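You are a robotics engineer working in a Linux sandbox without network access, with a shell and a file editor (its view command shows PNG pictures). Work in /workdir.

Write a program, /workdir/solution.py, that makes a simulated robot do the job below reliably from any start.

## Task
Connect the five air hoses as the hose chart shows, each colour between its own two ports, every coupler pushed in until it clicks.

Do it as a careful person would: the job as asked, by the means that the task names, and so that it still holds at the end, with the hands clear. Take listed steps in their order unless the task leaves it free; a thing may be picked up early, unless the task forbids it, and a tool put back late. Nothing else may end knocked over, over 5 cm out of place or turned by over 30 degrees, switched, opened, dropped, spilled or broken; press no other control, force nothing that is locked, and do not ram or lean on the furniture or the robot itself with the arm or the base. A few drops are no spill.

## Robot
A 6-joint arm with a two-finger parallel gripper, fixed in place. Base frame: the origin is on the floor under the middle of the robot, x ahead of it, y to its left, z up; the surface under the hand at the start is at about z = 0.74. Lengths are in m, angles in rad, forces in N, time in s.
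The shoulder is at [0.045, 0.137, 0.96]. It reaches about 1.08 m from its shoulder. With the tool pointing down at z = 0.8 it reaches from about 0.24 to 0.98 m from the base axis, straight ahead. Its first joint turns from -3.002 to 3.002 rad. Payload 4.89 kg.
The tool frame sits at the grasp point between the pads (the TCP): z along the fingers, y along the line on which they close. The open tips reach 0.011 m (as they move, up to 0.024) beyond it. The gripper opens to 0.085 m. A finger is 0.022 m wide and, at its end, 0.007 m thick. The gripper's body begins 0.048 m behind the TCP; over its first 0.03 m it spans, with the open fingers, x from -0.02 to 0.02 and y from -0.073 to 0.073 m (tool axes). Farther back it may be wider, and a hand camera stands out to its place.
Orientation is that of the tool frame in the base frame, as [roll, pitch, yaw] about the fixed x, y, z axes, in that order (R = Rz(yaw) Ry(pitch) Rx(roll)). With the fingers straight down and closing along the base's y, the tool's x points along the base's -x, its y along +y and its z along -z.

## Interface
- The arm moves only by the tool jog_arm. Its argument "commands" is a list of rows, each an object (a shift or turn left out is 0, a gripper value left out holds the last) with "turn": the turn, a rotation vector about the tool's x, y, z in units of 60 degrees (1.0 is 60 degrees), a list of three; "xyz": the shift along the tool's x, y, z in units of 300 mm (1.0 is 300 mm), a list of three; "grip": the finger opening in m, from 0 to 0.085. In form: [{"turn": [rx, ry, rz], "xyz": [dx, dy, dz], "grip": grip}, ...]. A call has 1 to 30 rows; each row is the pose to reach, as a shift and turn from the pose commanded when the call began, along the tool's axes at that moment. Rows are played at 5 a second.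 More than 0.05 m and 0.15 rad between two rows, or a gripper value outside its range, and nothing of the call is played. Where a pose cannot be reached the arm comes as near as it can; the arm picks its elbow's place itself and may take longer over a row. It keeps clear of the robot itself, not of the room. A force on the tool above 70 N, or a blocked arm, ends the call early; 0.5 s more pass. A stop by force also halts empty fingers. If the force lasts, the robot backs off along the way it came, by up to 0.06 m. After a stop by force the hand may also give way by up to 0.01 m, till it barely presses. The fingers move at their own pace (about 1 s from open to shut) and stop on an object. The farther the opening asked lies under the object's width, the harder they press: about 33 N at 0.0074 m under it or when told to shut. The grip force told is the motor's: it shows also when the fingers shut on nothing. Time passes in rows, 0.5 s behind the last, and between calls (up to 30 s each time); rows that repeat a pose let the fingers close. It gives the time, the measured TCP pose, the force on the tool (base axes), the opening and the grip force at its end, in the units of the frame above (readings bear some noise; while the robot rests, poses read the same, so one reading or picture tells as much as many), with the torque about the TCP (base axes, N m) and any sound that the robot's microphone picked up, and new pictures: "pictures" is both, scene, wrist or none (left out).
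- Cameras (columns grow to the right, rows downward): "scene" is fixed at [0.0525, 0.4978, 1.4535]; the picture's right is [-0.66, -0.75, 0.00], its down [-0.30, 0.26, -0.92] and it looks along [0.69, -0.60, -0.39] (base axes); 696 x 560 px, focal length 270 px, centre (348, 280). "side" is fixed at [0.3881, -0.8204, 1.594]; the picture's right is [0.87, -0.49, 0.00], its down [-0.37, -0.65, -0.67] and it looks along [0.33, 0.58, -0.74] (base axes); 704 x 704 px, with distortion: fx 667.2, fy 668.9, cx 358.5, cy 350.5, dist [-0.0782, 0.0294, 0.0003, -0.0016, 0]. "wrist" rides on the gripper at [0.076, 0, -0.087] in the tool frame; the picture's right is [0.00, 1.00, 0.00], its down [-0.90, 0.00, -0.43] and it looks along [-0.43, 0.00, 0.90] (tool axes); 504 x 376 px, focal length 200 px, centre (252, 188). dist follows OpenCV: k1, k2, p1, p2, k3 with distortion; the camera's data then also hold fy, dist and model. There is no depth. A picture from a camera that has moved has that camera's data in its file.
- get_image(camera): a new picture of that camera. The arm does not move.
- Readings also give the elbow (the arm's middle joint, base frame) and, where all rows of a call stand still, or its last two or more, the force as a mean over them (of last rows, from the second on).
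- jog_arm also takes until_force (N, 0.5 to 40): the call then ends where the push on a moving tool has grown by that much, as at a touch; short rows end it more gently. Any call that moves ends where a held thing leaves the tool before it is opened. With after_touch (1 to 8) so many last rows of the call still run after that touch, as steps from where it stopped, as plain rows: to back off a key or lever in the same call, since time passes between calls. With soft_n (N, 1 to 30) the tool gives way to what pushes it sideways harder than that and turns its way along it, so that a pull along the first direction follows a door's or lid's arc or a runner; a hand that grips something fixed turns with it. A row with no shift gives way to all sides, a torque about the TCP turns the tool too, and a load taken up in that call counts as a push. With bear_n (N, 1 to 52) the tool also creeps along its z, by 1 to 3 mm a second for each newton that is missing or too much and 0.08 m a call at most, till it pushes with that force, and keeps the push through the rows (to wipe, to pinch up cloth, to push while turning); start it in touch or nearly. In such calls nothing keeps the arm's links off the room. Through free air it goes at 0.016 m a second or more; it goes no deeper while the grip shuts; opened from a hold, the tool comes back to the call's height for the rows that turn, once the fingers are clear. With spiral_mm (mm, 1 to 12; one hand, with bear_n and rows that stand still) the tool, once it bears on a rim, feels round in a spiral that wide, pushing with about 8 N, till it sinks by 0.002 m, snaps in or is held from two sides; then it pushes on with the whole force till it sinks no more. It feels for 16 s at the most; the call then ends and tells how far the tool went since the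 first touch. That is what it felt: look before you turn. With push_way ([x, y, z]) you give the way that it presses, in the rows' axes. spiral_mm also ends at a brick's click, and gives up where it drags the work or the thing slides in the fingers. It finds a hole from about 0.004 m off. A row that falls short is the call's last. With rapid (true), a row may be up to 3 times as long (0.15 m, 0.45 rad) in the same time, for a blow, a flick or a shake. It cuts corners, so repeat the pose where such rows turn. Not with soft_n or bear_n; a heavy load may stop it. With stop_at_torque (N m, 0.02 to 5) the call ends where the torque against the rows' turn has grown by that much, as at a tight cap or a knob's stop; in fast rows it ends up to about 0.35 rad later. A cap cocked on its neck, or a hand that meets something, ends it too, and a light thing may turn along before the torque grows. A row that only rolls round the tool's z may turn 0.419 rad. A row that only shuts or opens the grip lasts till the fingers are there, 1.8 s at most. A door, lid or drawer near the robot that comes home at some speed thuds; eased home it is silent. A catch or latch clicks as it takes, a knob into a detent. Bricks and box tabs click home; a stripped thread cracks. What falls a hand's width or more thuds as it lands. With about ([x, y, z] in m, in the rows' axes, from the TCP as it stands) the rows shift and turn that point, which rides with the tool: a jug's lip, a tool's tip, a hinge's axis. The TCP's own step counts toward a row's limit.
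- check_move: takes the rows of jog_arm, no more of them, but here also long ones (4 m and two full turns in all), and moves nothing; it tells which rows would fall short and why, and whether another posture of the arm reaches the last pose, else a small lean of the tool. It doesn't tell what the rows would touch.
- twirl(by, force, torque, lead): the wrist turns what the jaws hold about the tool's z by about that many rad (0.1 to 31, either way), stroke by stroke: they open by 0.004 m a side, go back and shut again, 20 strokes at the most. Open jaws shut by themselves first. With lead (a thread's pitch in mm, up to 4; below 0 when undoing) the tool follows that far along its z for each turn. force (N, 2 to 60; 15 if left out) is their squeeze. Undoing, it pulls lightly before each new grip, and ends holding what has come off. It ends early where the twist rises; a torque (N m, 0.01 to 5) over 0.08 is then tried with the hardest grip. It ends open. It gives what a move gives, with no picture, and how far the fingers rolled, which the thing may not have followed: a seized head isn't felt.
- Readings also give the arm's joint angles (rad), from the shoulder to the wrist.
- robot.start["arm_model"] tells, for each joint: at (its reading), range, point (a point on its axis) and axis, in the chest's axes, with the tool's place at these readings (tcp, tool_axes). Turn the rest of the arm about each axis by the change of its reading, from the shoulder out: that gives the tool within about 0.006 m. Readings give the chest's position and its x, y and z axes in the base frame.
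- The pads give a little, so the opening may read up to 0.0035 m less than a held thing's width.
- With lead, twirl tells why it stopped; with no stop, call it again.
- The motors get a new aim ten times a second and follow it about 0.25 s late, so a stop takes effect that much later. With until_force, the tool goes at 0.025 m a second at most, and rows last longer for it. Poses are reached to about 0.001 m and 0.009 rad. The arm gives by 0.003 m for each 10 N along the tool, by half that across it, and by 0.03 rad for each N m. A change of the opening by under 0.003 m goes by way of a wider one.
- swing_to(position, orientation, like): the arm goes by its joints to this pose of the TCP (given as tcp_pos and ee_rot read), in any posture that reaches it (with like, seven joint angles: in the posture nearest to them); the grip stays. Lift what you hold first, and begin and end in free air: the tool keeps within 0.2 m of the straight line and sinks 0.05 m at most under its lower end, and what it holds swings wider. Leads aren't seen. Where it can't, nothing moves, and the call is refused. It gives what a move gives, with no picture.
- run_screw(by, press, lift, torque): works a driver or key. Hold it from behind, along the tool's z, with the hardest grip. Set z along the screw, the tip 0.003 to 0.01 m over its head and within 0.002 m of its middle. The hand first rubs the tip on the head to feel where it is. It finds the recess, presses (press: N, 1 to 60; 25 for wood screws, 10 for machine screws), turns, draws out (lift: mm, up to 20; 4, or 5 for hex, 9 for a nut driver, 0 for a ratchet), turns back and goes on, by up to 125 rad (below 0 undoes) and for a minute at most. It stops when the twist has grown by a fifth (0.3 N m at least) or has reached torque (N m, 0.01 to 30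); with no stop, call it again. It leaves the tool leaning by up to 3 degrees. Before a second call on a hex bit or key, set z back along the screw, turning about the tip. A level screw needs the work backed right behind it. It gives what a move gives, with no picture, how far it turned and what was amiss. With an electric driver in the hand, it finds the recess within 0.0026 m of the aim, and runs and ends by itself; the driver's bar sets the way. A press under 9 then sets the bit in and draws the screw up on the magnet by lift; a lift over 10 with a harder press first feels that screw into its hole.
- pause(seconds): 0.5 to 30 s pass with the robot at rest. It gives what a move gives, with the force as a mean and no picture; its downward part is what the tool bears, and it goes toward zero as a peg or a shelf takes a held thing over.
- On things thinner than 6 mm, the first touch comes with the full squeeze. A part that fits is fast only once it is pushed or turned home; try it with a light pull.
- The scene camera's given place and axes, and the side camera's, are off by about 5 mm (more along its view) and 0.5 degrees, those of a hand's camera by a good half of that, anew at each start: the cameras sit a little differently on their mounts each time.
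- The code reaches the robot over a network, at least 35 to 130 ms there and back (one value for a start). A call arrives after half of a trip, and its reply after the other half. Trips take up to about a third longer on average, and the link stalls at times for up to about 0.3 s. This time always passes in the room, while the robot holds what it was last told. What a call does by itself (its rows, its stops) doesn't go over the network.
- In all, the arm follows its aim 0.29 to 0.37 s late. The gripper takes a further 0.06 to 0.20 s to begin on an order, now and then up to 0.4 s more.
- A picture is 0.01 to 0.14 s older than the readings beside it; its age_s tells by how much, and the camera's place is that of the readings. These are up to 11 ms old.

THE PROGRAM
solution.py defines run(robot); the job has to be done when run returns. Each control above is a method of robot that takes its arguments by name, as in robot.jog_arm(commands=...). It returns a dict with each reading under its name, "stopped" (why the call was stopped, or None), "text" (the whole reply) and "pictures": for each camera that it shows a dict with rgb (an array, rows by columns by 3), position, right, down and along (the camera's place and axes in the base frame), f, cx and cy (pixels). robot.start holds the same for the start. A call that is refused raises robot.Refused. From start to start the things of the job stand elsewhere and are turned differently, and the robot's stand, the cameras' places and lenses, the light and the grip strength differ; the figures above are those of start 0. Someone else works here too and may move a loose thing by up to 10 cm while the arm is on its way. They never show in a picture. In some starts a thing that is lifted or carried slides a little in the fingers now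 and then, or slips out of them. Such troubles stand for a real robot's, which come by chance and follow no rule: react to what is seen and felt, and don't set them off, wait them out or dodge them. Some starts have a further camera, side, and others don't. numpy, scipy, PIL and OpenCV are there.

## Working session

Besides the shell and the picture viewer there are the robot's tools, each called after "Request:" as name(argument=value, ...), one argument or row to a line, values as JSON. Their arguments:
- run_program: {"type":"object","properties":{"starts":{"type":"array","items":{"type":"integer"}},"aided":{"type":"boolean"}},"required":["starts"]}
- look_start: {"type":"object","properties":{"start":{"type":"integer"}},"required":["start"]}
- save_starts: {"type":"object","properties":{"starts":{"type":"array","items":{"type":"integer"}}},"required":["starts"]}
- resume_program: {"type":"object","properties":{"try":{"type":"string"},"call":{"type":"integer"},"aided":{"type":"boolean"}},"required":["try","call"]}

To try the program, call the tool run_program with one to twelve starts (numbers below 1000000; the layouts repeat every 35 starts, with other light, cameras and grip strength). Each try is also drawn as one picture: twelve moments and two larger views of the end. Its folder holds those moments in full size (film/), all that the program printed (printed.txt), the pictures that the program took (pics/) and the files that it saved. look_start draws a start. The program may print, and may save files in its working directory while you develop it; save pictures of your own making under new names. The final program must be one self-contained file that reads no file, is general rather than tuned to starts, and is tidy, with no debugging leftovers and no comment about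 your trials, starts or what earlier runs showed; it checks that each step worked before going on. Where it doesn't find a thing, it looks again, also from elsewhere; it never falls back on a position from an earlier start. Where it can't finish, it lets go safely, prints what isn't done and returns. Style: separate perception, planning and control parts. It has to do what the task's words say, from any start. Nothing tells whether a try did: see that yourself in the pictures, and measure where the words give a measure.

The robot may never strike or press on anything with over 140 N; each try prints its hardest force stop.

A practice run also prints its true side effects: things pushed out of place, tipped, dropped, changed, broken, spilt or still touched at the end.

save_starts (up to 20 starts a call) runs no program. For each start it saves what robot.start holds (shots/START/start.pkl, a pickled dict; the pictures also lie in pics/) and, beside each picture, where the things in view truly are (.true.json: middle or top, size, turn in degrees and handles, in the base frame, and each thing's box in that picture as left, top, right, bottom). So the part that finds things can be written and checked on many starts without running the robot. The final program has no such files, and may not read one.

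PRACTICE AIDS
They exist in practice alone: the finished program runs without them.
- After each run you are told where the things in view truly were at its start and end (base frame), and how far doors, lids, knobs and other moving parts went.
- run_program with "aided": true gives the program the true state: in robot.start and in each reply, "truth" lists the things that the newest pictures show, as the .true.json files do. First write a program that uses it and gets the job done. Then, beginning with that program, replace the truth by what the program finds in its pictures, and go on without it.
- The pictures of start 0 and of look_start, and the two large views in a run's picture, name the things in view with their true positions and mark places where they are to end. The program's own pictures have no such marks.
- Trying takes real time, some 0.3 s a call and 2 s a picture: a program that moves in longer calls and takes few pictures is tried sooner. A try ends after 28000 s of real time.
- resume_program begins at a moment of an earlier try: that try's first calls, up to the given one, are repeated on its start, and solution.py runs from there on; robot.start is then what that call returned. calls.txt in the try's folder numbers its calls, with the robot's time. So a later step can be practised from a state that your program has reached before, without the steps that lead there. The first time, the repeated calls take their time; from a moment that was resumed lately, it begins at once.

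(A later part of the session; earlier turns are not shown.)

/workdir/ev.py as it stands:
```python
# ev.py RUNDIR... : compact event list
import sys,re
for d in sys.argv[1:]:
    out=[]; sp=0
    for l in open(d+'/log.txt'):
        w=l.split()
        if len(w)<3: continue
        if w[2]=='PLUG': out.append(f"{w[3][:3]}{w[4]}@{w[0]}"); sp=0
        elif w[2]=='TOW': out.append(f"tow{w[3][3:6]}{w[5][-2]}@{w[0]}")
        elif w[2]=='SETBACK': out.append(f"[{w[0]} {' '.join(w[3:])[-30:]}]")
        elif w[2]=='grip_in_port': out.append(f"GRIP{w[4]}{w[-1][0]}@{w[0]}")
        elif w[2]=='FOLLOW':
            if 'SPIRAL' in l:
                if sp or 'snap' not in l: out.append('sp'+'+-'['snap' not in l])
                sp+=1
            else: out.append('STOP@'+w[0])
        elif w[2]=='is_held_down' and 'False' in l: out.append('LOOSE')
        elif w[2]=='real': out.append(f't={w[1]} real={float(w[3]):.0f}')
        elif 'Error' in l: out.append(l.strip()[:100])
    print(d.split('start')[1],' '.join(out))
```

Request:
run_program(
  starts=[285,320,290,325,295,330,286,287,299,303,281,282],
)

```text
start 285: the program ran to its end; ended at 1387 s after 813 calls; force stops 0; side effects: none; picture: runs/029_start285/film.png
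truly, at the start (base frame, m): blue hose middle [0.626, -0.177, 0.744]; blue coupler middle [0.597, -0.026, 0.747], turned -169.0 degrees; blue coupler middle [0.654, -0.328, 0.747], turned -169.0 degrees; red hose middle [0.821, -0.088, 0.745]; red coupler middle [0.854, 0.117, 0.747], turned 165.0 degrees; red coupler middle [0.785, -0.294, 0.748], turned -101.0 degrees; yellow hose middle [0.803, -0.155, 0.743]; yellow coupler middle [0.809, 0.138, 0.747], turned 175.0 degrees; yellow coupler middle [0.795, -0.449, 0.747], turned 174.0 degrees; green hose middle [0.6, -0.357, 0.744]; green coupler middle [0.549, -0.181, 0.747], turned -164.0 degrees; green coupler middle [0.65, -0.534, 0.747], turned -164.0 degrees; black hose middle [0.932, -0.187, 0.746]; black coupler middle [0.885, 0.005, 0.747], turned 178.0 degrees; black coupler middle [0.992, -0.374, 0.748], turned -76.0 degrees
truly, at the end (base frame, m): blue hose middle [0.736, -0.12, 0.886]; blue coupler middle [0.726, -0.1, 0.805], turned 36.0 degrees; blue coupler middle [0.727, -0.168, 0.805], turned -179.0 degrees; red hose middle [0.756, -0.111, 0.89]; red coupler middle [0.727, 0.01, 0.805], turned -1.0 degrees; red coupler middle [0.727, -0.204, 0.805], turned 135.0 degrees; yellow hose middle [0.718, -0.074, 0.841]; yellow coupler middle [0.726, -0.276, 0.805], turned -1.0 degrees; yellow coupler middle [0.727, 0.12, 0.805], turned 180.0 degrees; green hose middle [0.739, -0.3, 0.897]; green coupler middle [0.727, -0.24, 0.806], turned 57.0 degrees; green coupler middle [0.727, -0.385, 0.805], turned -180.0 degrees; black hose middle [0.745, -0.4, 0.9]; black coupler middle [0.727, -0.312, 0.805], turned -74.0 degrees; black coupler middle [0.727, -0.495, 0.805], turned -63.0 degrees

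start 320: the program ran to its end; ended at 1459 s after 847 calls; force stops 0; side effects: none; picture: runs/029_start320/film.png
truly, at the start (base frame, m): blue hose middle [0.626, -0.177, 0.744]; blue coupler middle [0.597, -0.027, 0.747], turned -169.0 degrees; blue coupler middle [0.654, -0.328, 0.747], turned -169.0 degrees; red hose middle [0.821, -0.089, 0.745]; red coupler middle [0.854, 0.117, 0.747], turned 165.0 degrees; red coupler middle [0.785, -0.294, 0.748], turned -101.0 degrees; yellow hose middle [0.803, -0.155, 0.743]; yellow coupler middle [0.81, 0.138, 0.747], turned 175.0 degrees; yellow coupler middle [0.795, -0.449, 0.747], turned 174.0 degrees; green hose middle [0.6, -0.357, 0.744]; green coupler middle [0.549, -0.181, 0.747], turned -164.0 degrees; green coupler middle [0.649, -0.534, 0.747], turned -164.0 degrees; black hose middle [0.932, -0.187, 0.746]; black coupler middle [0.885, 0.005, 0.747], turned 178.0 degrees; black coupler middle [0.992, -0.374, 0.748], turned -76.0 degrees
truly, at the end (base frame, m): blue hose middle [0.735, -0.121, 0.887]; blue coupler middle [0.726, -0.1, 0.806], turned 46.0 degrees; blue coupler middle [0.727, -0.168, 0.805], turned -179.0 degrees; red hose middle [0.755, -0.111, 0.89]; red coupler middle [0.727, 0.01, 0.805], turned 0.0 degrees; red coupler middle [0.727, -0.204, 0.805], turned 137.0 degrees; yellow hose middle [0.714, -0.073, 0.839]; yellow coupler middle [0.726, -0.276, 0.805], turned 1.0 degrees; yellow coupler middle [0.726, 0.12, 0.805], turned 179.0 degrees; green hose middle [0.737, -0.3, 0.897]; green coupler middle [0.727, -0.24, 0.805], turned 46.0 degrees; green coupler middle [0.727, -0.385, 0.805], turned -180.0 degrees; black hose middle [0.74, -0.404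, 0.9]; black coupler middle [0.727, -0.312, 0.805], turned 0.0 degrees; black coupler middle [0.727, -0.495, 0.805], turned -134.0 degrees

start 290: the program ran to its end; ended at 1370 s after 809 calls; force stops 0; side effects: none; picture: runs/029_start290/film.png
truly, at the start (base frame, m): blue hose middle [0.679, -0.136, 0.744]; blue coupler middle [0.633, 0.01, 0.747], turned -162.0 degrees; blue coupler middle [0.72, -0.284, 0.747], turned -166.0 degrees; red hose middle [0.943, -0.129, 0.747]; red coupler middle [0.89, 0.072, 0.747], turned -168.0 degrees; red coupler middle [1.038, -0.311, 0.748], turned 37.0 degrees; yellow hose middle [0.928, -0.207, 0.743]; yellow coupler middle [0.987, 0.079, 0.747], turned 166.0 degrees; yellow coupler middle [0.887, -0.497, 0.747], turned 174.0 degrees; green hose middle [0.722, -0.361, 0.744]; green coupler middle [0.737, -0.179, 0.747], turned 178.0 degrees; green coupler middle [0.729, -0.543, 0.747], turned -167.0 degrees; black hose middle [0.849, -0.247, 0.744]; black coupler middle [0.873, -0.051, 0.747], turned 163.0 degrees; black coupler middle [0.851, -0.445, 0.747], turned -178.0 degrees
truly, at the end (base frame, m): blue hose middle [0.786, -0.091, 0.887]; blue coupler middle [0.776, -0.05, 0.805], turned -1.0 degrees; blue coupler middle [0.777, -0.118, 0.805], turned 140.0 degrees; red hose middle [0.787, -0.055, 0.902]; red coupler middle [0.777, 0.06, 0.805], turned -91.0 degrees; red coupler middle [0.777, -0.154, 0.805], turned -90.0 degrees; yellow hose middle [0.755, -0.029, 0.809]; yellow coupler middle [0.777, -0.226, 0.805], turned 0.0 degrees; yellow coupler middle [0.777, 0.17, 0.805], turned -134.0 degrees; green hose middle [0.783, -0.248, 0.896]; green coupler middle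 [0.777, -0.19, 0.805], turned 43.0 degrees; green coupler middle [0.777, -0.335, 0.805], turned 179.0 degrees; black hose middle [0.794, -0.341, 0.899]; black coupler middle [0.777, -0.262, 0.806], turned 45.0 degrees; black coupler middle [0.777, -0.445, 0.805], turned -180.0 degrees

start 325: the program ran to its end; ended at 1252 s after 731 calls; force stops 0; side effects: none; picture: runs/029_start325/film.png
truly, at the start (base frame, m): blue hose middle [0.679, -0.136, 0.744]; blue coupler middle [0.633, 0.01, 0.747], turned -162.0 degrees; blue coupler middle [0.72, -0.284, 0.747], turned -166.0 degrees; red hose middle [0.943, -0.129, 0.747]; red coupler middle [0.89, 0.072, 0.747], turned -168.0 degrees; red coupler middle [1.038, -0.311, 0.748], turned 37.0 degrees; yellow hose middle [0.928, -0.207, 0.743]; yellow coupler middle [0.987, 0.079, 0.747], turned 166.0 degrees; yellow coupler middle [0.887, -0.497, 0.747], turned 174.0 degrees; green hose middle [0.722, -0.361, 0.744]; green coupler middle [0.737, -0.179, 0.747], turned 178.0 degrees; green coupler middle [0.729, -0.543, 0.747], turned -167.0 degrees; black hose middle [0.849, -0.247, 0.744]; black coupler middle [0.873, -0.051, 0.747], turned 163.0 degrees; black coupler middle [0.851, -0.445, 0.747], turned -178.0 degrees
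truly, at the end (base frame, m): blue hose middle [0.787, -0.091, 0.888]; blue coupler middle [0.776, -0.05, 0.805], turned 0.0 degrees; blue coupler middle [0.777, -0.118, 0.806], turned 137.0 degrees; red hose middle [0.78, -0.053, 0.903]; red coupler middle [0.776, 0.06, 0.805], turned -91.0 degrees; red coupler middle [0.776, -0.154, 0.805], turned -86.0 degrees; yellow hose middle [0.755, -0.028, 0.807]; yellow coupler middle [0.777, -0.226, 0.805], turned 1.0 degrees; yellow coupler middle [0.777, 0.17, 0.805], turned -136.0 degrees; green hose middle [0.784, -0.252, 0.898]; green coupler middle [0.777, -0.19, 0.805], turned 62.0 degrees; green coupler middle [0.776, -0.335, 0.805], turned -179.0 degrees; black hose middle [0.794, -0.341, 0.898]; black coupler middle [0.776, -0.262, 0.805], turned 45.0 degrees; black coupler middle [0.777, -0.445, 0.805], turned -180.0 degrees

start 295: the program ran to its end; ended at 1392 s after 815 calls; force stops 0; side effects: yellow hose a on the floor; yellow hose b on the floor; picture: runs/029_start295/film.png
truly, at the start (base frame, m): blue hose middle [0.593, -0.229, 0.744]; blue coupler middle [0.618, -0.078, 0.747], turned 171.0 degrees; blue coupler middle [0.566, -0.381, 0.747], turned 171.0 degrees; red hose middle [0.849, -0.133, 0.745]; red coupler middle [0.867, 0.073, 0.747], turned 160.0 degrees; red coupler middle [0.868, -0.339, 0.747], turned -159.0 degrees; yellow hose middle [0.808, -0.328, 0.743]; yellow coupler middle [0.895, -0.049, 0.747], turned 152.0 degrees; yellow coupler middle [0.747, -0.614, 0.747], turned 164.0 degrees; green hose middle [0.635, -0.415, 0.744]; green coupler middle [0.624, -0.232, 0.747], turned -177.0 degrees; green coupler middle [0.643, -0.598, 0.747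], turned -177.0 degrees; black hose middle [0.899, -0.281, 0.746]; black coupler middle [0.945, -0.089, 0.747], turned -12.0 degrees; black coupler middle [0.846, -0.472, 0.747], turned 165.0 degrees
truly, at the end (base frame, m): blue hose middle [0.735, -0.171, 0.886]; blue coupler middle [0.726, -0.15, 0.805], turned 46.0 degrees; blue coupler middle [0.727, -0.218, 0.805], turned -179.0 degrees; red hose middle [0.755, -0.158, 0.895]; red coupler middle [0.727, -0.04, 0.805], turned -90.0 degrees; red coupler middle [0.727, -0.254, 0.805], turned -132.0 degrees; yellow hose middle [0.581, 0.628, 0.009]; yellow coupler middle [0.498, 0.477, 0.007], turned 120.0 degrees; green hose middle [0.731, -0.352, 0.899]; green coupler middle [0.727, -0.29, 0.805], turned 46.0 degrees; green coupler middle [0.727, -0.435, 0.805], turned -179.0 degrees; black hose middle [0.738, -0.46, 0.901]; black coupler middle [0.727, -0.362, 0.805], turned 45.0 degrees; black coupler middle [0.726, -0.545, 0.805], turned 67.0 degrees
Not done: the yellow hose is not connected to KICKER A.
Not done: the yellow hose is not connected to VALVE 3.

start 330: the program ran to its end; ended at 1398 s after 831 calls; force stops 0; side effects: none; picture: runs/029_start330/film.png
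truly, at the start (base frame, m): blue hose middle [0.593, -0.229, 0.744]; blue coupler middle [0.618, -0.078, 0.747], turned 171.0 degrees; blue coupler middle [0.566, -0.381, 0.747], turned 171.0 degrees; red hose middle [0.849, -0.133, 0.745]; red coupler middle [0.867, 0.073, 0.747], turned 160.0 degrees; red coupler middle [0.868, -0.339, 0.747], turned -159.0 degrees; yellow hose middle [0.808, -0.328, 0.743]; yellow coupler middle [0.895, -0.05, 0.747], turned 152.0 degrees; yellow coupler middle [0.747, -0.614, 0.747], turned 164.0 degrees; green hose middle [0.635, -0.415, 0.744]; green coupler middle [0.624, -0.232, 0.747], turned -177.0 degrees; green coupler middle [0.643, -0.598, 0.747], turned -177.0 degrees; black hose middle [0.899, -0.281, 0.746]; black coupler middle [0.945, -0.089, 0.747], turned -12.0 degrees; black coupler middle [0.846, -0.472, 0.747], turned 165.0 degrees
truly, at the end (base frame, m): blue hose middle [0.743, -0.17, 0.883]; blue coupler middle [0.726, -0.15, 0.805], turned 46.0 degrees; blue coupler middle [0.727, -0.218, 0.805], turned -179.0 degrees; red hose middle [0.742, -0.159, 0.897]; red coupler middle [0.727, -0.04, 0.805], turned 0.0 degrees; red coupler middle [0.727, -0.254, 0.805], turned 138.0 degrees; yellow hose middle [0.717, -0.12, 0.84]; yellow coupler middle [0.727, -0.326, 0.805], turned 45.0 degrees; yellow coupler middle [0.727, 0.07, 0.805], turned 180.0 degrees; green hose middle [0.732, -0.352, 0.898]; green coupler middle [0.727, -0.29, 0.806], turned 43.0 degrees; green coupler middle [0.726, -0.435, 0.805], turned -179.0 degrees; black hose middle [0.741, -0.452, 0.899]; black coupler middle [0.727, -0.362, 0.805], turned 0.0 degrees; black coupler middle [0.727, -0.545, 0.805], turned 140.0 degrees

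start 286: the program ran to its end; ended at 1167 s after 667 calls; force stops 0; side effects: none; picture: runs/029_start286/film.png
truly, at the start (base frame, m): blue hose middle [0.425, -0.186, 0.744]; blue coupler middle [0.439, -0.033, 0.747], turned 175.0 degrees; blue coupler middle [0.41, -0.339, 0.747], turned 175.0 degrees; red hose middle [0.718, -0.184, 0.751]; red coupler middle [0.735, 0.022, 0.747], turned 173.0 degrees; red coupler middle [0.722, -0.392, 0.747], turned 1.0 degrees; yellow hose middle [0.706, -0.238, 0.744]; yellow coupler middle [0.675, 0.048, 0.747], turned 173.0 degrees; yellow coupler middle [0.788, -0.518, 0.747], turned 12.0 degrees; green hose middle [0.475, -0.264, 0.744]; green coupler middle [0.537, -0.092, 0.747], turned 160.0 degrees; green coupler middle [0.411, -0.436, 0.747], turned 160.0 degrees; black hose middle [0.689, -0.329, 0.747]; black coupler middle [0.753, -0.142, 0.747], turned -25.0 degrees; black coupler middle [0.645, -0.523, 0.747], turned 174.0 degrees
truly, at the end (base frame, m): blue hose middle [0.593, -0.127, 0.885]; blue coupler middle [0.576, -0.1, 0.805], turned -27.0 degrees; blue coupler middle [0.577, -0.168, 0.805], turned -179.0 degrees; red hose middle [0.606, -0.103, 0.895]; red coupler middle [0.577, 0.01, 0.805], turned -91.0 degrees; red coupler middle [0.577, -0.204, 0.805], turned -123.0 degrees; yellow hose middle [0.602, -0.067, 0.913]; yellow coupler middle [0.577, -0.276, 0.805], turned -45.0 degrees; yellow coupler middle [0.577, 0.12, 0.805], turned -91.0 degrees; green hose middle [0.602, -0.305, 0.892]; green coupler middle [0.577, -0.24, 0.805], turned 45.0 degrees; green coupler middle [0.577, -0.385, 0.805], turned -180.0 degrees; black hose middle [0.61, -0.395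, 0.889]; black coupler middle [0.577, -0.312, 0.805], turned 92.0 degrees; black coupler middle [0.577, -0.495, 0.805], turned 87.0 degrees

start 287: the program ran to its end; ended at 1097 s after 631 calls; force stops 0; side effects: none; picture: runs/029_start287/film.png
truly, at the start (base frame, m): blue hose middle [0.467, -0.095, 0.744]; blue coupler middle [0.413, 0.048, 0.747], turned -162.0 degrees; blue coupler middle [0.528, -0.236, 0.747], turned -156.0 degrees; red hose middle [0.703, -0.099, 0.743]; red coupler middle [0.721, 0.109, 0.747], turned 172.0 degrees; red coupler middle [0.683, -0.306, 0.747], turned 173.0 degrees; yellow hose middle [0.675, -0.326, 0.743]; yellow coupler middle [0.66, -0.033, 0.747], turned -179.0 degrees; yellow coupler middle [0.687, -0.619, 0.747], turned -179.0 degrees; green hose middle [0.474, -0.212, 0.745]; green coupler middle [0.506, -0.033, 0.748], turned -108.0 degrees; green coupler middle [0.484, -0.393, 0.747], turned -173.0 degrees; black hose middle [0.729, -0.328, 0.743]; black coupler middle [0.74, -0.13, 0.747], turned 175.0 degrees; black coupler middle [0.717, -0.527, 0.747], turned 175.0 degrees
truly, at the end (base frame, m): blue hose middle [0.596, -0.135, 0.884]; blue coupler middle [0.576, -0.1, 0.805], turned -1.0 degrees; blue coupler middle [0.577, -0.168, 0.805], turned -180.0 degrees; red hose middle [0.613, -0.102, 0.89]; red coupler middle [0.577, 0.01, 0.805], turned 0.0 degrees; red coupler middle [0.577, -0.204, 0.805], turned 139.0 degrees; yellow hose middle [0.592, -0.059, 0.873]; yellow coupler middle [0.577, -0.276, 0.805], turned 0.0 degrees; yellow coupler middle [0.577, 0.12, 0.805], turned -137.0 degrees; green hose middle [0.6, -0.318, 0.892]; green coupler middle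 [0.577, -0.24, 0.805], turned -1.0 degrees; green coupler middle [0.577, -0.385, 0.805], turned 152.0 degrees; black hose middle [0.592, -0.414, 0.9]; black coupler middle [0.577, -0.312, 0.805], turned 0.0 degrees; black coupler middle [0.576, -0.495, 0.807], turned 136.0 degrees

start 299: the program ran to its end; ended at 1150 s after 661 calls; force stops 0; side effects: none; picture: runs/029_start299/film.png
truly, at the start (base frame, m): blue hose middle [0.484, -0.174, 0.744]; blue coupler middle [0.438, -0.027, 0.747], turned -162.0 degrees; blue coupler middle [0.53, -0.32, 0.747], turned -162.0 degrees; red hose middle [0.708, -0.085, 0.747]; red coupler middle [0.725, 0.123, 0.747], turned -6.0 degrees; red coupler middle [0.673, -0.29, 0.747], turned 167.0 degrees; yellow hose middle [0.697, -0.177, 0.743]; yellow coupler middle [0.694, 0.116, 0.747], turned 178.0 degrees; yellow coupler middle [0.697, -0.471, 0.747], turned 178.0 degrees; green hose middle [0.476, -0.363, 0.744]; green coupler middle [0.453, -0.181, 0.747], turned -173.0 degrees; green coupler middle [0.497, -0.545, 0.747], turned -173.0 degrees; black hose middle [0.757, -0.257, 0.743]; black coupler middle [0.735, -0.059, 0.747], turned -176.0 degrees; black coupler middle [0.777, -0.454, 0.747], turned -175.0 degrees; hose chart middle [0.879, -0.066, 0.873], turned -84.0 degrees
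truly, at the end (base frame, m): blue hose middle [0.595, -0.135, 0.885]; blue coupler middle [0.576, -0.1, 0.805], turned 1.0 degrees; blue coupler middle [0.577, -0.168, 0.805], turned -179.0 degrees; red hose middle [0.609, -0.102, 0.892]; red coupler middle [0.577, 0.01, 0.805], turned 44.0 degrees; red coupler middle [0.577, -0.204, 0.805], turned 91.0 degrees; yellow hose middle [0.569, -0.075, 0.85]; yellow coupler middle [0.577, -0.276, 0.805], turned 1.0 degrees; yellow coupler middle [0.577, 0.12, 0.805], turned 180.0 degrees; green hose middle [0.6, -0.304, 0.893]; green coupler middle [0.577, -0.24, 0.805], turned 43.0 degrees; green coupler middle [0.577, -0.385, 0.805], turned -179.0 degrees; black hose middle [0.603, -0.414, 0.896]; black coupler middle [0.577, -0.312, 0.805], turned -1.0 degrees; black coupler middle [0.577, -0.495, 0.805], turned 135.0 degrees

start 303: the program ran to its end; ended at 1076 s after 632 calls; force stops 0; side effects: none; picture: runs/029_start303/film.png
truly, at the start (base frame, m): blue hose middle [0.509, -0.104, 0.744]; blue coupler middle [0.496, 0.049, 0.747], turned -175.0 degrees; blue coupler middle [0.52, -0.258, 0.747], turned -175.0 degrees; red hose middle [0.737, -0.168, 0.746]; red coupler middle [0.765, 0.029, 0.747], turned 161.0 degrees; red coupler middle [0.815, -0.346, 0.747], turned 45.0 degrees; yellow hose middle [0.679, -0.265, 0.743]; yellow coupler middle [0.656, 0.028, 0.747], turned -178.0 degrees; yellow coupler middle [0.699, -0.558, 0.747], turned -177.0 degrees; green hose middle [0.476, -0.259, 0.744]; green coupler middle [0.442, -0.079, 0.747], turned -170.0 degrees; green coupler middle [0.507, -0.44, 0.747], turned -170.0 degrees; black hose middle [0.763, -0.308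, 0.746]; black coupler middle [0.783, -0.11, 0.747], turned 176.0 degrees; black coupler middle [0.741, -0.505, 0.747], turned 168.0 degrees
truly, at the end (base frame, m): blue hose middle [0.594, -0.133, 0.885]; blue coupler middle [0.576, -0.1, 0.805], turned -2.0 degrees; blue coupler middle [0.577, -0.168, 0.805], turned -137.0 degrees; red hose middle [0.608, -0.101, 0.893]; red coupler middle [0.577, 0.01, 0.805], turned -45.0 degrees; red coupler middle [0.577, -0.204, 0.805], turned -176.0 degrees; yellow hose middle [0.573, -0.1, 0.838]; yellow coupler middle [0.577, -0.276, 0.805], turned 0.0 degrees; yellow coupler middle [0.577, 0.12, 0.805], turned 133.0 degrees; green hose middle [0.606, -0.322, 0.887]; green coupler middle [0.577, -0.24, 0.805], turned 1.0 degrees; green coupler middle [0.577, -0.385, 0.805], turned 140.0 degrees; black hose middle [0.594, -0.415, 0.898]; black coupler middle [0.577, -0.312, 0.805], turned 0.0 degrees; black coupler middle [0.576, -0.495, 0.806], turned 136.0 degrees

start 281: the program ran to its end; ended at 1092 s after 634 calls; force stops 0; side effects: none; picture: runs/029_start281/film.png
truly, at the start (base frame, m): blue hose middle [0.585, -0.02, 0.744]; blue coupler middle [0.56, 0.132, 0.747], turned -175.0 degrees; blue coupler middle [0.601, -0.172, 0.747], turned -178.0 degrees; red hose middle [0.844, -0.12, 0.745]; red coupler middle [0.863, 0.086, 0.747], turned 156.0 degrees; red coupler middle [0.86, -0.327, 0.748], turned -84.0 degrees; yellow hose middle [0.782, -0.217, 0.743]; yellow coupler middle [0.747, 0.075, 0.747], turned -176.0 degrees; yellow coupler middle [0.814, -0.509, 0.747], turned -176.0 degrees; green hose middle [0.556, -0.238, 0.744]; green coupler middle [0.507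, -0.063, 0.747], turned -161.0 degrees; green coupler middle [0.57, -0.42, 0.747], turned 176.0 degrees; black hose middle [0.85, -0.288, 0.744]; black coupler middle [0.868, -0.091, 0.747], turned 164.0 degrees; black coupler middle [0.85, -0.487, 0.747], turned -179.0 degrees
truly, at the end (base frame, m): blue hose middle [0.692, -0.091, 0.886]; blue coupler middle [0.676, -0.05, 0.805], turned -1.0 degrees; blue coupler middle [0.677, -0.118, 0.805], turned 147.0 degrees; red hose middle [0.705, -0.06, 0.891]; red coupler middle [0.677, 0.06, 0.805], turned -45.0 degrees; red coupler middle [0.677, -0.154, 0.805], turned -176.0 degrees; yellow hose middle [0.716, -0.027, 0.905]; yellow coupler middle [0.677, -0.226, 0.805], turned 1.0 degrees; yellow coupler middle [0.677, 0.17, 0.805], turned 134.0 degrees; green hose middle [0.695, -0.25, 0.895]; green coupler middle [0.677, -0.19, 0.805], turned 44.0 degrees; green coupler middle [0.677, -0.335, 0.805], turned -180.0 degrees; black hose middle [0.704, -0.341, 0.894]; black coupler middle [0.677, -0.262, 0.805], turned 44.0 degrees; black coupler middle [0.677, -0.445, 0.805], turned -180.0 degrees

start 282: the program ran to its end; ended at 1241 s after 705 calls; force stops 0; side effects: none; picture: runs/029_start282/film.png
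truly, at the start (base frame, m): blue hose middle [0.581, -0.097, 0.744]; blue coupler middle [0.538, 0.05, 0.747], turned -164.0 degrees; blue coupler middle [0.623, -0.245, 0.747], turned -164.0 degrees; red hose middle [0.799, -0.157, 0.745]; red coupler middle [0.788, 0.051, 0.747], turned 179.0 degrees; red coupler middle [0.804, -0.365, 0.747], turned 168.0 degrees; yellow hose middle [0.785, -0.206, 0.743]; yellow coupler middle [0.841, 0.081, 0.747], turned 172.0 degrees; yellow coupler middle [0.723, -0.492, 0.747], turned 166.0 degrees; green hose middle [0.553, -0.214, 0.744]; green coupler middle [0.552, -0.03, 0.747], turned -179.0 degrees; green coupler middle [0.551, -0.397, 0.747], turned -180.0 degrees; black hose middle [0.834, -0.311, 0.743]; black coupler middle [0.841, -0.112, 0.747], turned 176.0 degrees; black coupler middle [0.826, -0.509, 0.747], turned 176.0 degrees
truly, at the end (base frame, m): blue hose middle [0.697, -0.091, 0.883]; blue coupler middle [0.676, -0.05, 0.805], turned 0.0 degrees; blue coupler middle [0.677, -0.118, 0.805], turned 151.0 degrees; red hose middle [0.682, -0.054, 0.861]; red coupler middle [0.677, -0.154, 0.805], turned -45.0 degrees; red coupler middle [0.677, 0.06, 0.805], turned 135.0 degrees; yellow hose middle [0.71, -0.018, 0.91]; yellow coupler middle [0.677, -0.226, 0.805], turned -2.0 degrees; yellow coupler middle [0.677, 0.17, 0.805], turned -179.0 degrees; green hose middle [0.696, -0.251, 0.895]; green coupler middle [0.677, -0.19, 0.805], turned 45.0 degrees; green coupler middle [0.677, -0.335, 0.805], turned -179.0 degrees; black hose middle [0.694, -0.364, 0.899]; black coupler middle [0.677, -0.262, 0.805], turned 1.0 degrees; black coupler middle [0.676, -0.445, 0.806], turned 135.0 degrees
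```

```bash
cd /workdir; cp -r src src_029; python ev.py runs/029_*; for s in 285 320 290 325 295 330; do echo == $s; grep -E " X |PUSH| chart " runs/029_start$s/log.txt | cut -c1-170 | awk '/ chart /{k=$4$5$6$7$8; if (last_chart) next; last_chart=1; print; next} {last_chart=0; print}' | sed 's/np.float64//; s/PUSH.*P(\(.*\)) P(\(.*\)) P(.*/PUSH \1 \2/'; done
```

```text
281 towyel7@39 towred7@72 bla9@132 bla7@166 towred7@199 blu2@255 blu3@292 gre8@354 gre5@396 red1@466 red4@504 yel6@568 yel0@605 t=1092 real=1507
282 towyel7@39 towred2@73 towred2@105 bla7@163 bla9@200 sp- blu2@272 blu3@308 gre8@368 gre5@405 red4@469 red1@510 yel6@571 sp- [610 there is no way to the coupler] GRIP6T@632 yel6@641 yel0@678 t=1241 real=1634
285 towyel7@39 towred7@72 towbla7@105 towER1@138 towbla7@170 towER9@203 bla9@338 bla7@380 blu3@442 blu2@481 gre8@547 gre5@586 red1@650 red4@685 yel6@749 yel0@784 t=1387 real=1739
286 towyel7@39 towred7@72 bla9@132 sp- bla7@194 towred7@229 blu3@284 blu2@323 gre8@385 gre5@428 red1@494 red4@533 yel6@597 yel0@638 t=1166 real=1494
287 towyel7@39 towred7@73 bla7@132 bla9@178 sp- blu2@252 blu3@287 gre5@347 gre8@390 red1@459 red4@496 yel6@558 yel0@600 t=1097 real=1507
290 towyel2@39 towER3@98 towred7@182 bla9@242 bla7@282 blu2@352 blu3@397 gre8@457 [489 r is not where it was expected] GRIP8T@511 gre8@519 gre5@566 red1@635 red4@672 yel6@736 yel0@778 t=1370 real=1720
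295 towyel7@39 STOP@48 towyel2@73 towER3@107 towER1@141 bla7@251 bla9@288 blu3@352 blu2@389 gre8@449 gre5@491 sp- red1@570 red4@609 towyel7@644 STOP@653 towyel2@675 [683  finger came down on something] towyel7@704 STOP@711 towyel2@733 [762 a hose is not to be seen] [781 a hose is not to be seen] [800 a hose is not to be seen] t=1392 real=1785
299 towyel7@39 towred7@72 bla7@131 bla9@168 sp- blu2@235 blu3@274 gre8@333 gre5@371 red1@434 red4@473 yel6@535 [564 there is no way to the coupler] GRIP6T@586 yel6@595 yel0@632 t=1150 real=1604
303 towyel7@39 towred7@72 bla7@132 bla9@171 blu2@244 blu3@288 gre5@350 gre8@396 red1@460 red4@496 yel6@560 yel0@597 t=1076 real=1409
320 towyel7@39 towred7@72 towbla7@105 towER7@138 towER1@172 bla9@308 bla7@354 blu3@415 blu2@450 gre8@510 gre5@549 red1@611 red4@652 yel6@716 [747 there is no way to the coupler] GRIP6T@769 yel6@778 yel0@816 t=1459 real=1809
325 towyel2@39 towER1@97 towred7@181 bla9@238 bla7@280 sp- blu2@353 blu3@390 gre8@451 gre5@490 red1@551 red4@588 yel6@655 yel0@696 t=1252 real=1560
330 towyel7@39 STOP@48 towyel7@73 towred7@105 towER3@138 towER1@172 towbla2@256 bla7@316 bla9@355 blu3@419 blu2@458 gre8@520 gre5@562 red1@630 red4@672 sp- yel6@750 yel0@798 t=1398 real=1741
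== 285
39 53 chart [0. 0. 0.] 0 {'black': (1.0)}
105 179 X line black [[27, 66], [13, 60], [0, 54], [-11, 45], [-21, 33], [-30, 22], [-40, 10], [-49, -1]] end 103 corner [-1. -8.]
138 234 chart [-14.2 -13.    0. ] -2 {'black': (1.0)}
138 234 X line black [[49, -2], [36, 4], [22, 9], [7, 12], [-6, 10], [-20, 3], [-33, -4], [-46, -11]] end 113 corner [ 14. -16.]
170 285 chart [-107.    14.1    0. ] 13 {'black': (1.0)}
170 285 X line black [[43, 47], [31, 38], [20, 28], [8, 20], [-6, 14], [-20, 9], [-34, 4], [-49, -1]] end 113 corner [ 15. -61.]
203 342 chart [-114.    11.4    0. ] 12 {'black': (1.0)}
203 342 X line black [[54, 7], [39, 10], [24, 11], [9, 10], [-5, 7], [-19, 2], [-33, -3], [-47, -6]] end 123 corner [ 17. -74.]
236 394 chart [-139.8   13.8    0. ] 20 {}
236 394 PUSH [26.5 61.7 50.8] [ 49.2 281.4  50.8]
261 444 chart [-28.4 -22.4   0. ] -7 {}
261 444 PUSH [347.7 132.6  51.3] [371.6 199.9  51.3]
286 486 chart [ -3.7 -23.7   0. ] -1 {}
286 486 PUSH [441.8 197.   41.5] [393.8 210.3  41.5]
311 524 chart [8.2 1.3 0. ] -3 {}
== 320
39 55 chart [0. 0. 0.] 0 {'black': (1.0)}
105 183 X line black [[28, 64], [15, 58], [1, 52], [-11, 44], [-20, 32], [-29, 20], [-39, 9], [-48, -3]] end 101 corner [0. 1.]
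138 239 chart [-15.4 -15.9   0. ] -2 {'black': (1.0)}
138 239 X line black [[41, 37], [26, 35], [12, 31], [-3, 28], [-14, 19], [-26, 9], [-38, 0], [-50, -9]] end 123 corner [ 17. -16.]
172 293 chart [-54.5  -3.2   0. ] 1 {'black': (1.0)}
172 293 X line black [[51, 14], [36, 14], [21, 15], [6, 15], [-8, 10], [-21, 3], [-34, -5], [-46, -13]] end 133 corner [ 18. -49.]
206 348 chart [-132.1   12.2    0. ] 22 {}
206 348 PUSH [31.7 59.4 50.8] [ 49.  278.4  50.8]
231 397 chart [-18.3 -22.5   0. ] -4 {}
231 397 PUSH [356.2 145.5  51.3] [371.3 193.   51.3]
256 435 chart [ -7.3 -22.8   0. ] -1 {}
256 435 PUSH [439.1 187.7  41.5] [391.1 201.4  41.5]
281 476 chart [6.  3.2 0. ] -2 {}
== 290
39 56 chart [0. 0. 0.] 0 {'red': (1.0)}
73 132 X line red [[33, 44], [21, 35], [10, 25], [0, 15], [-10, 3], [-21, -7], [-34, -13], [-47, -18]] end 64 corner [1. 2.]
73 132 PUSH [457.4 263.9  56.2] [457.4 263.9  26.2]
98 179 chart [-20.9  -6.1   0. ] -5 {'red': (1.0)}
98 179 X line red [[47, 0], [33, 5], [20, 11], [6, 8], [-7, 0], [-20, -7], [-32, -14], [-46, -21]] end 74 corner [  2. -37.]
132 235 chart [-75.1   7.4   0. ] 11 {}
132 235 PUSH [52.5 85.5 50.9] [ 47.9 220.3  50.9]
157 280 chart [-12.6  -5.5   0. ] -3 {}
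157 280 PUSH [385.6 151.   51.2] [390.8 200.5  51.2]
182 322 chart [-0.9 -3.3  0. ] -1 {}
== 325
39 56 chart [0. 0. 0.] 0 {'red': (1.0)}
72 131 X line red [[33, 47], [21, 38], [10, 28], [0, 17], [-10, 6], [-20, -6], [-33, -11], [-47, -17]] end 73 corner [-1. -3.]
72 131 PUSH [456.  263.8  56.2] [456.  263.8  26.2]
97 175 chart [-18.9  -6.    0. ] -4 {'red': (1.0)}
97 175 X line red [[47, 2], [33, 6], [19, 9], [5, 9], [-8, 0], [-20, -8], [-34, -13], [-49, -17]] end 75 corner [  2. -33.]
131 228 chart [-48.3   3.2   0. ] 6 {}
131 228 PUSH [ 44.9 128.9  50.9] [ 45.6 221.9  50.9]
156 272 chart [-11.9  -6.3   0. ] -3 {}
156 272 PUSH [387.2 153.6  51.2] [392.1 201.7  51.2]
181 312 chart [-1.4 -4.3  0. ] -1 {}
== 295
39 54 chart [0. 0. 0.] 0 {'black': (-1.0)}
107 201 X line black [[35, 40], [21, 36], [7, 31], [-7, 26], [-17, 16], [-26, 3], [-36, -8], [-49, -15]] end 107 corner [-1.  0.]
141 255 chart [-91.9 -34.    0. ] -16 {'black': (-1.0)}
141 255 X line black [[49, -6], [36, 1], [22, 7], [7, 8], [-6, 1], [-18, -6], [-33, -10], [-48, -12]] end 135 corner [ -1. -38.]
174 306 chart [-148.1  -35.5    0. ] -33 {}
174 306 PUSH [508.8  36.   51.8] [516.6 244.5  51.8]
199 350 chart [-33.6 -32.5   0. ] -20 {}
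199 350 PUSH [583.5 150.4  48.5] [585.9 258.9  48.5]
224 392 chart [ 23.3 -21.    0. ] -10 {}
== 330
39 54 chart [0. 0. 0.] 0 {'black': (-1.0)}
138 238 X line black [[36, 40], [22, 35], [8, 31], [-6, 25], [-17, 16], [-26, 4], [-36, -7], [-49, -15]] end 104 corner [-1.  0.]
172 293 chart [-85.4 -28.3   0. ] -13 {'black': (-1.0)}
172 293 X line black [[43, 6], [28, 7], [13, 10], [0, 6], [-13, -2], [-24, -12], [-36, -21], [-50, -26]] end 126 corner [  2. -42.]
206 348 chart [-147.6  -31.8    0. ] -31 {}
206 348 PUSH [509.9  37.6  51.8] [510.7 242.9  51.8]
231 395 chart [  9.5 -16.7   0. ] -10 {}
231 395 PUSH [588.3 215.2  49.8] [586.9 259.1  49.8]
256 435 chart [ 16.3 -15.    0. ] -9 {}
```

```bash
cd /workdir && grep -E "TOW|FOLLOW \{|SETBACK|lines|hose_offset" runs/029_start295/log.txt | cut -c1-420 | grep -v LEVER; echo; grep -E "TOW|FOLLOW \{|SETBACK|lines" runs/029_start330/log.txt | cut -c1-330 | head -8; python mo.py 029_start295:39,73,107,644,675,704,733 029_start330:73
```

```text
39 54 lines 6 ('blu', 335, [460, -161], [141, -109]) ('red', 460, [-16, 148], [424, 147]) ('yel', 635, [703, 18], [107, 175]) ('gre', 400, [294, -101], [682, -84]) ('bla', 435, [556, 118], [148, 221])
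39 54 TOW [T(yellow 0.16 r0.0075 [126.5 166.9   7.5] z-1.00 to P([-175.1  -64.    35.6]))]
42 62 hose_offset  -> [-0.0018  0.0008  0.    ] 
48 76 FOLLOW {'until_force': 12} wrist_force: [-0.9, -8.4, -0.4] | opening: 0.0148 | stopped in row 8: the force on the tool changed by as much as was asked; the commanded pose now lies on the row's line, as far along as the tool got
73 111 lines 6 ('blu', 330, [460, -160], [145, -111]) ('red', 455, [411, 123], [-17, 144]) ('yel', 635, [660, 64], [44, 111]) ('gre', 395, [294, -101], [676, -86]) ('bla', 435, [556, 117], [150, 221])
73 111 TOW [T(yellow 3.14 r0.0025 [324.1  70.2   2.5] z-0.87 to P([-177.4  196.8   32.7]))]
76 118 hose_offset  -> [ 0.0004 -0.0002  0.    ] 
107 201 lines 6 ('blu', 330, [459, -166], [144, -108]) ('red', 410, [-343, 176], [31, 228]) ('yel', 560, [-235, 136], [21, 171]) ('gre', 400, [294, -101], [681, -84]) ('bla', 435, [554, 120], [148, 220])
110 208 hose_offset  -> [-0.003   0.0001  0.    ] 
141 255 lines 6 ('blu', 335, [460, -161], [141, -110]) ('red', 405, [-343, 175], [30, 225]) ('yel', 555, [-232, 133], [18, 173]) ('gre', 400, [293, -100], [680, -83]) ('bla', 440, [134, 100], [547, 131])
144 262 hose_offset  -> [0. 0. 0.] 
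174 306 lines 6 ('blu', 330, [457, -164], [144, -104]) ('red', 405, [-343, 175], [28, 226]) ('yel', 435, [-232, 134], [18, 175]) ('gre', 400, [296, -100], [682, -84]) ('bla', 435, [520, 45], [104, 103])
199 350 lines 6 ('blu', 330, [459, -164], [144, -109]) ('red', 405, [-342, 175], [30, 225]) ('yel', 555, [-232, 131], [21, 171]) ('gre', 400, [294, -100], [682, -83]) ('bla', 430, [519, 46], [111, 102])
224 392 lines 6 ('blu', 335, [460, -161], [141, -108]) ('red', 405, [-343, 175], [26, 228]) ('yel', 545, [-227, 125], [21, 174]) ('gre', 400, [294, -100], [682, -83]) ('bla', 430, [519, 44], [110, 104])
326 560 lines 6 ('blu', 330, [458, -161], [143, -108]) ('red', 405, [-342, 175], [24, 229]) ('yel', 550, [-230, 130], [21, 170]) ('gre', 395, [294, -100], [676, -82])
422 721 lines 6 ('red', 405, [-343, 175], [29, 226]) ('yel', 545, [-228, 126], [19, 175]) ('gre', 395, [295, -101], [678, -84])
541 922 lines 6 ('red', 405, [-343, 176], [28, 224]) ('yel', 550, [-232, 132], [19, 176])
644 1100 lines 6 ('yel', 425, [-282, 112], [-338, 328])
644 1100 TOW [T(yellow 0.16 r0.0075 [-292.3  129.7    7.5] z-1.00 to P([-439.5 -140.2   35.6]))]
647 1112 hose_offset  -> [ 0.0022 -0.0039  0.    ] 
653 1122 FOLLOW {'until_force': 12} wrist_force: [-0.6, -1.0, -0.8] | opening: 0.0 | stopped in row 2: the held thing left the tool; the commanded pose is now the measured one
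675 1155 lines 6 ('yel', 435, [-280, 110], [-340, 316])
675 1155 TOW [T(yellow 0.60 r0.0025 [-309.9  160.6    2.5] z-0.97 to P([-470.2 -139.5   31.1]))]
678 1165 hose_offset  -> [ 0.0017 -0.0036  0.    ] 
683 1171 SETBACK a finger came down on something
704 1204 lines 6 ('yel', 430, [-281, 113], [-339, 320])
704 1204 TOW [T(yellow 1.16 r0.0075 [-291.2  131.7    7.5] z-1.00 to P([-434.3 -140.    35.6]))]
707 1216 hose_offset  -> [ 0.0012 -0.0022  0.    ] 
711 1223 FOLLOW {'until_force': 12} wrist_force: [-0.9, 0.2, 3.7] | opening: 0.0001 | stopped in row 1: the force on the tool changed by as much as was asked; the commanded pose now lies on the row's line, as far along as the tool got
733 1256 lines 6 ('yel', 425, [-275, 112], [-340, 324])
733 1256 TOW [T(yellow 0.77 r0.0025 [-302.5  179.8    2.5] z-0.97 to P([-487.  -135.8   31.1]))]
736 1266 hose_offset  -> [-0.0046 -0.0053  0.    ] 
762 1326 lines 6
762 1326 SETBACK a hose is not to be seen
781 1350 lines 6
781 1350 SETBACK a hose is not to be seen
800 1372 lines 6
800 1372 SETBACK a hose is not to be seen

39 54 lines 6 ('blu', 330, [460, -163], [146, -108]) ('red', 460, [-16, 146], [423, 150]) ('yel', 635, [703, 17], [108, 174]) ('gre', 400, [293, -101], [679, -87]) ('bla', 430, [556, 117], [152, 218])
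39 54 TOW [T(yellow 0.16 r0.0075 [126.5 165.4   7.5] z-1.00 to P([-174.6  -64.1   35.6]))]
48 76 FOLLOW {'until_force': 12} wrist_force: [-0.6, 0.6, -0.3] | opening: 0.0147 | stopped in row 9: the force on the tool changed by as much as was asked; the commanded pose now lies on the row's line, as far along as the tool got
73 111 lines 6 ('blu', 335, [459, -162], [141, -105]) ('red', 455, [408, 123], [-20, 143]) ('yel', 635, [658, 52], [46, 105]) ('gre', 390, [296, -100], [675, -86]) ('bla', 430, [556, 116], [153, 218])
73 111 TOW [T(yellow 0.67 r0.0075 [ 66.5 104.6   7.5] z-1.00 to P([-174.7  -64.4   35.6]))]
105 179 lines 6 ('blu', 330, [460, -163], [145, -110]) ('red', 460, [412, 124], [-22, 135]) ('yel', 630, [-191, -91], [347, 88]) ('gre', 395, [296, -101], [678, -84]) ('bla', 430, [556, 118], [152, 221])
105 179 TOW [T(red 0.16 r0.0075 [ -6.  130.2   7.5] z-1.00 to P([-148.3  109.3   35.6]))]
138 238 lines 6 ('blu', 335, [460, -164], [141, -111]) ('red', 455, [-168, 114], [270, 128]) ('yel', 630, [-263, -152], [207, 117]) ('gre', 395, [296, -101], [679, -84]) ('bla', 430, [554, 119], [150, 218])
```

View /workdir/v/a.png

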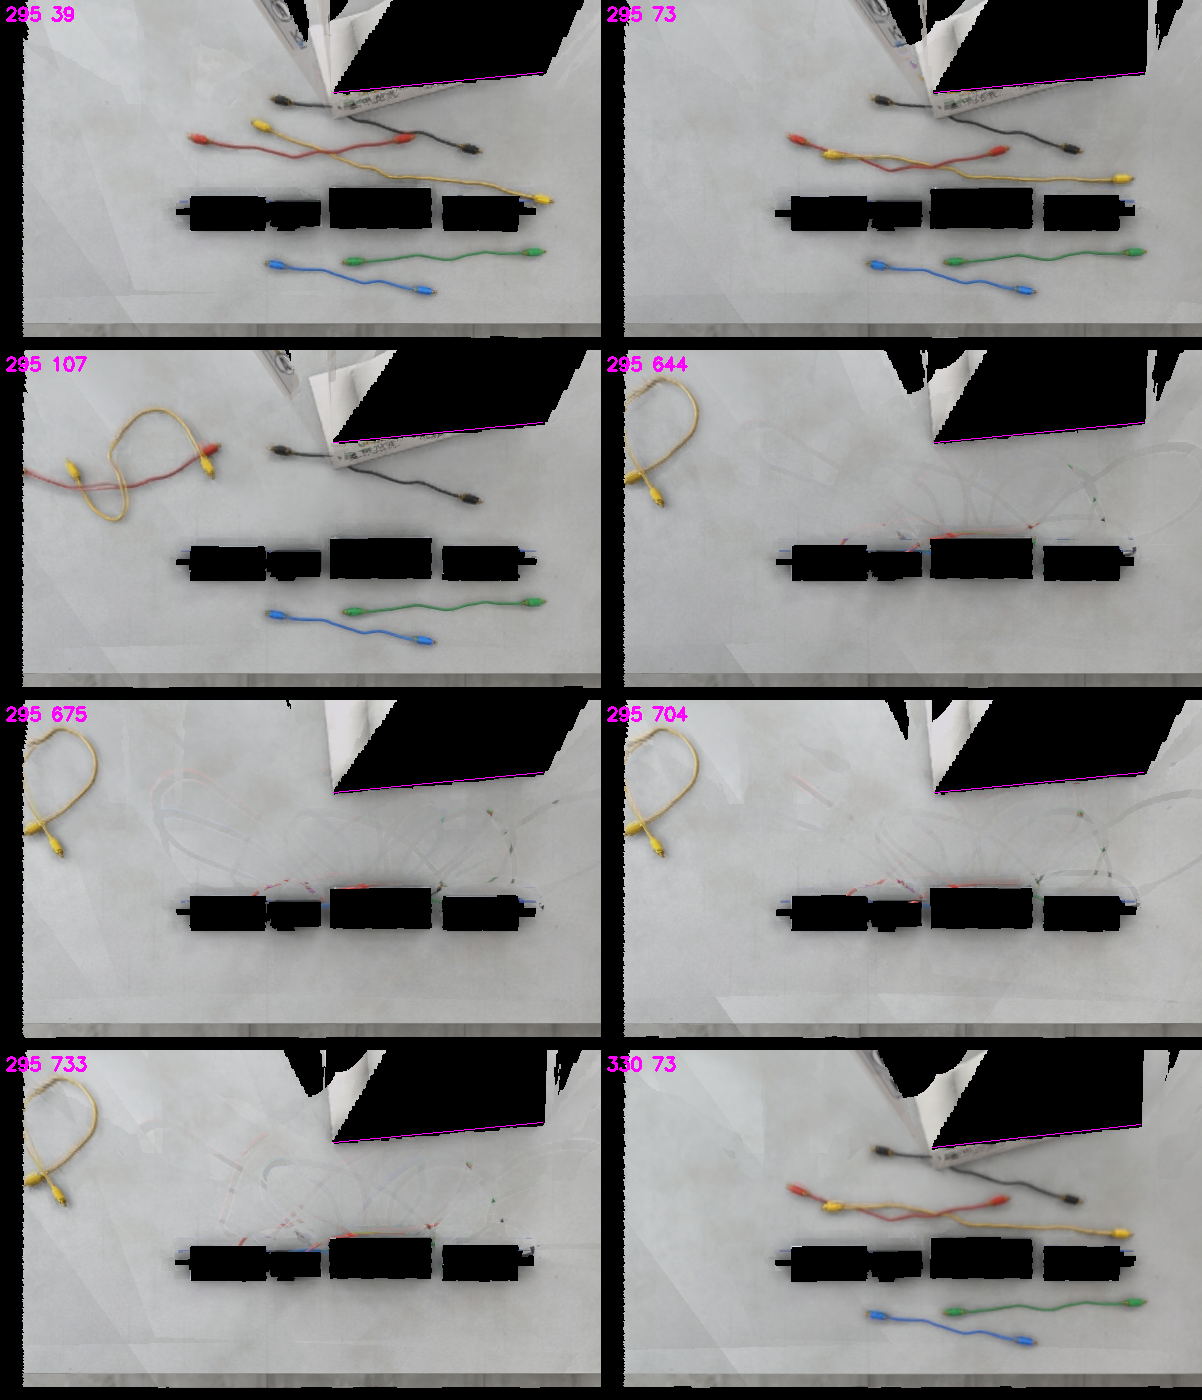

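```bash
cd /workdir && grep -h "TOW \[T(\(yellow\|red\)" runs/0{18,19,22,29}_*/log.txt | awk '{print $5}' | sort -n | awk '{a[int($1*2)/2]++} END{for(k in a) print k,a[k]}' | sort -n | tr '\n' ';'; echo; grep -H "TOW \[T(\(yellow\|red\)" runs/0{22,29}_*/log.txt | awk '$5>1.0' | cut -c1-150; for s in 282:571 299:535 320:716 290:457; do echo == $s; awk -v a=${s#*:} '$1>=a-15 && $1<=a+45' runs/029_start${s%:*}/log.txt | grep -E "LAY|inspect|grasps|route|SETBACK|free_coup" | cut -c1-260; done
```

```text
0 63;0.5 23;1 4;1.5 1;2 1;2.5 1;3 1;
runs/022_start190/log.txt:236 368 TOW [T(yellow 2.49 r0.0025 [365.4  74.9   2.5] z-0.88 to P([-175.4  188.    31.4]))]
runs/029_start282/log.txt:73 122 TOW [T(red 2.55 r0.0025 [360.8 122.    2.5] z-1.00 to P([ 89.3 110.   29.1]))]
runs/029_start290/log.txt:39 56 TOW [T(yellow 1.43 r0.0025 [150.  198.5   2.5] z-1.00 to P([-173.1   -7.6   30.4]))]
runs/029_start295/log.txt:73 111 TOW [T(yellow 3.14 r0.0025 [324.1  70.2   2.5] z-0.87 to P([-177.4  196.8   32.7]))]
runs/029_start295/log.txt:704 1204 TOW [T(yellow 1.16 r0.0075 [-291.2  131.7    7.5] z-1.00 to P([-434.3 -140.    35.6]))]
runs/029_start325/log.txt:39 56 TOW [T(yellow 1.45 r0.0025 [162.2 198.    2.5] z-1.00 to P([-173.1    2.2   30.4]))]
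== 282:571
563 977 LAY [L(0.00 p6 [ -63. -135.    3.])]
563 977 route [P([-178.9  -65.4   57. ]) P([-213.2 -112.   608.9])] [P([-213.2 -112.   608.9])]
610 1068 free_couplers  -> [C(yellow [  3.3 -51.6   8.6] [-0.99  0.16  0.03] 0.97)] 
610 1068 inspect [C(yellow [-63.  -96.5   3. ] [-0.86 -0.25 -0.45] 1.00)] -> [[V V V V] C(yellow [  3.3 -51.6   7.5] [-0.99  0.16  0.  ] 0.97)] 6s
610 1068 grasps C(yellow [  3.3 -51.6   7.5] [-0.99  0.16  0.  ] 0.97) []
610 1068 SETBACK there is no way to the coupler
== 299:535
527 900 LAY [L(0.00 p6 [ -63. -135.    3.])]
527 900 route [P([-182.3  -59.5   57.9]) P([-213.9 -104.4  613.2])] [P([-213.9 -104.4  613.2])]
564 964 free_couplers  -> [C(yellow [  6.  -51.4  10.6] [-0.99  0.09  0.08] 0.98)] 
564 964 inspect [C(yellow [-63.  -96.5   3. ] [-0.86 -0.25 -0.45] 1.00)] -> [[V V V V] C(yellow [  5.9 -51.4   7.5] [-1.    0.09  0.  ] 0.98)] 6s
564 964 grasps C(yellow [  5.9 -51.4   7.5] [-1.    0.09  0.  ] 0.98) []
564 964 SETBACK there is no way to the coupler
== 320:716
708 1208 LAY [L(0.00 p6 [ -63. -135.    3.])]
708 1208 route [P([-184.2  -62.2   57.5]) P([-226.5 -110.6  606.1])] [P([-226.5 -110.6  606.1])]
747 1276 free_couplers  -> [C(yellow [ 21.2 -46.6   7.8] [-0.99  0.11 -0.  ] 0.97)] 
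747 1276 inspect [C(yellow [-63.  -96.5   3. ] [-0.86 -0.25 -0.45] 1.00)] -> [[V V V V] C(yellow [ 21.2 -46.6   7.5] [-0.99  0.11  0.  ] 0.97)] 4s
747 1276 grasps C(yellow [ 21.2 -46.6   7.5] [-0.99  0.11  0.  ] 0.97) []
747 1276 SETBACK there is no way to the coupler
== 290:457
442 756 free_couplers  -> [C(green [731.8 -43.4   6.9] [ 0.98  0.2  -0.01] 0.95)] 6s
442 756 inspect [C(green [731.5 -44.6   7.5] [0.98 0.2  0.  ] 0.81)] -> [[V V V V] C(green [731.8 -43.4   7.5] [0.98 0.2  0.  ] 0.95)] 10s
442 756 grasps C(green [731.8 -43.4   7.5] [0.98 0.2  0.  ] 0.95) [G(0.29 w0.028 z[ 0.49  0.1  -0.87] yz-0.00)]
451 780 LAY [L(0.00 p8 [ 233. -135.    3.])]
451 780 route [P([699.1 -50.4  56.7]) P([710.3 -63.8 385.8])] [P([710.3 -63.8 385.8])]
489 840 free_couplers  -> [] 
489 840 SETBACK the coupler is not where it was expected
502 859 route [P([-14.6  77.5 337.7]) P([266.8  72.4 339.6])] [P([266.8  72.4 339.6])]
```

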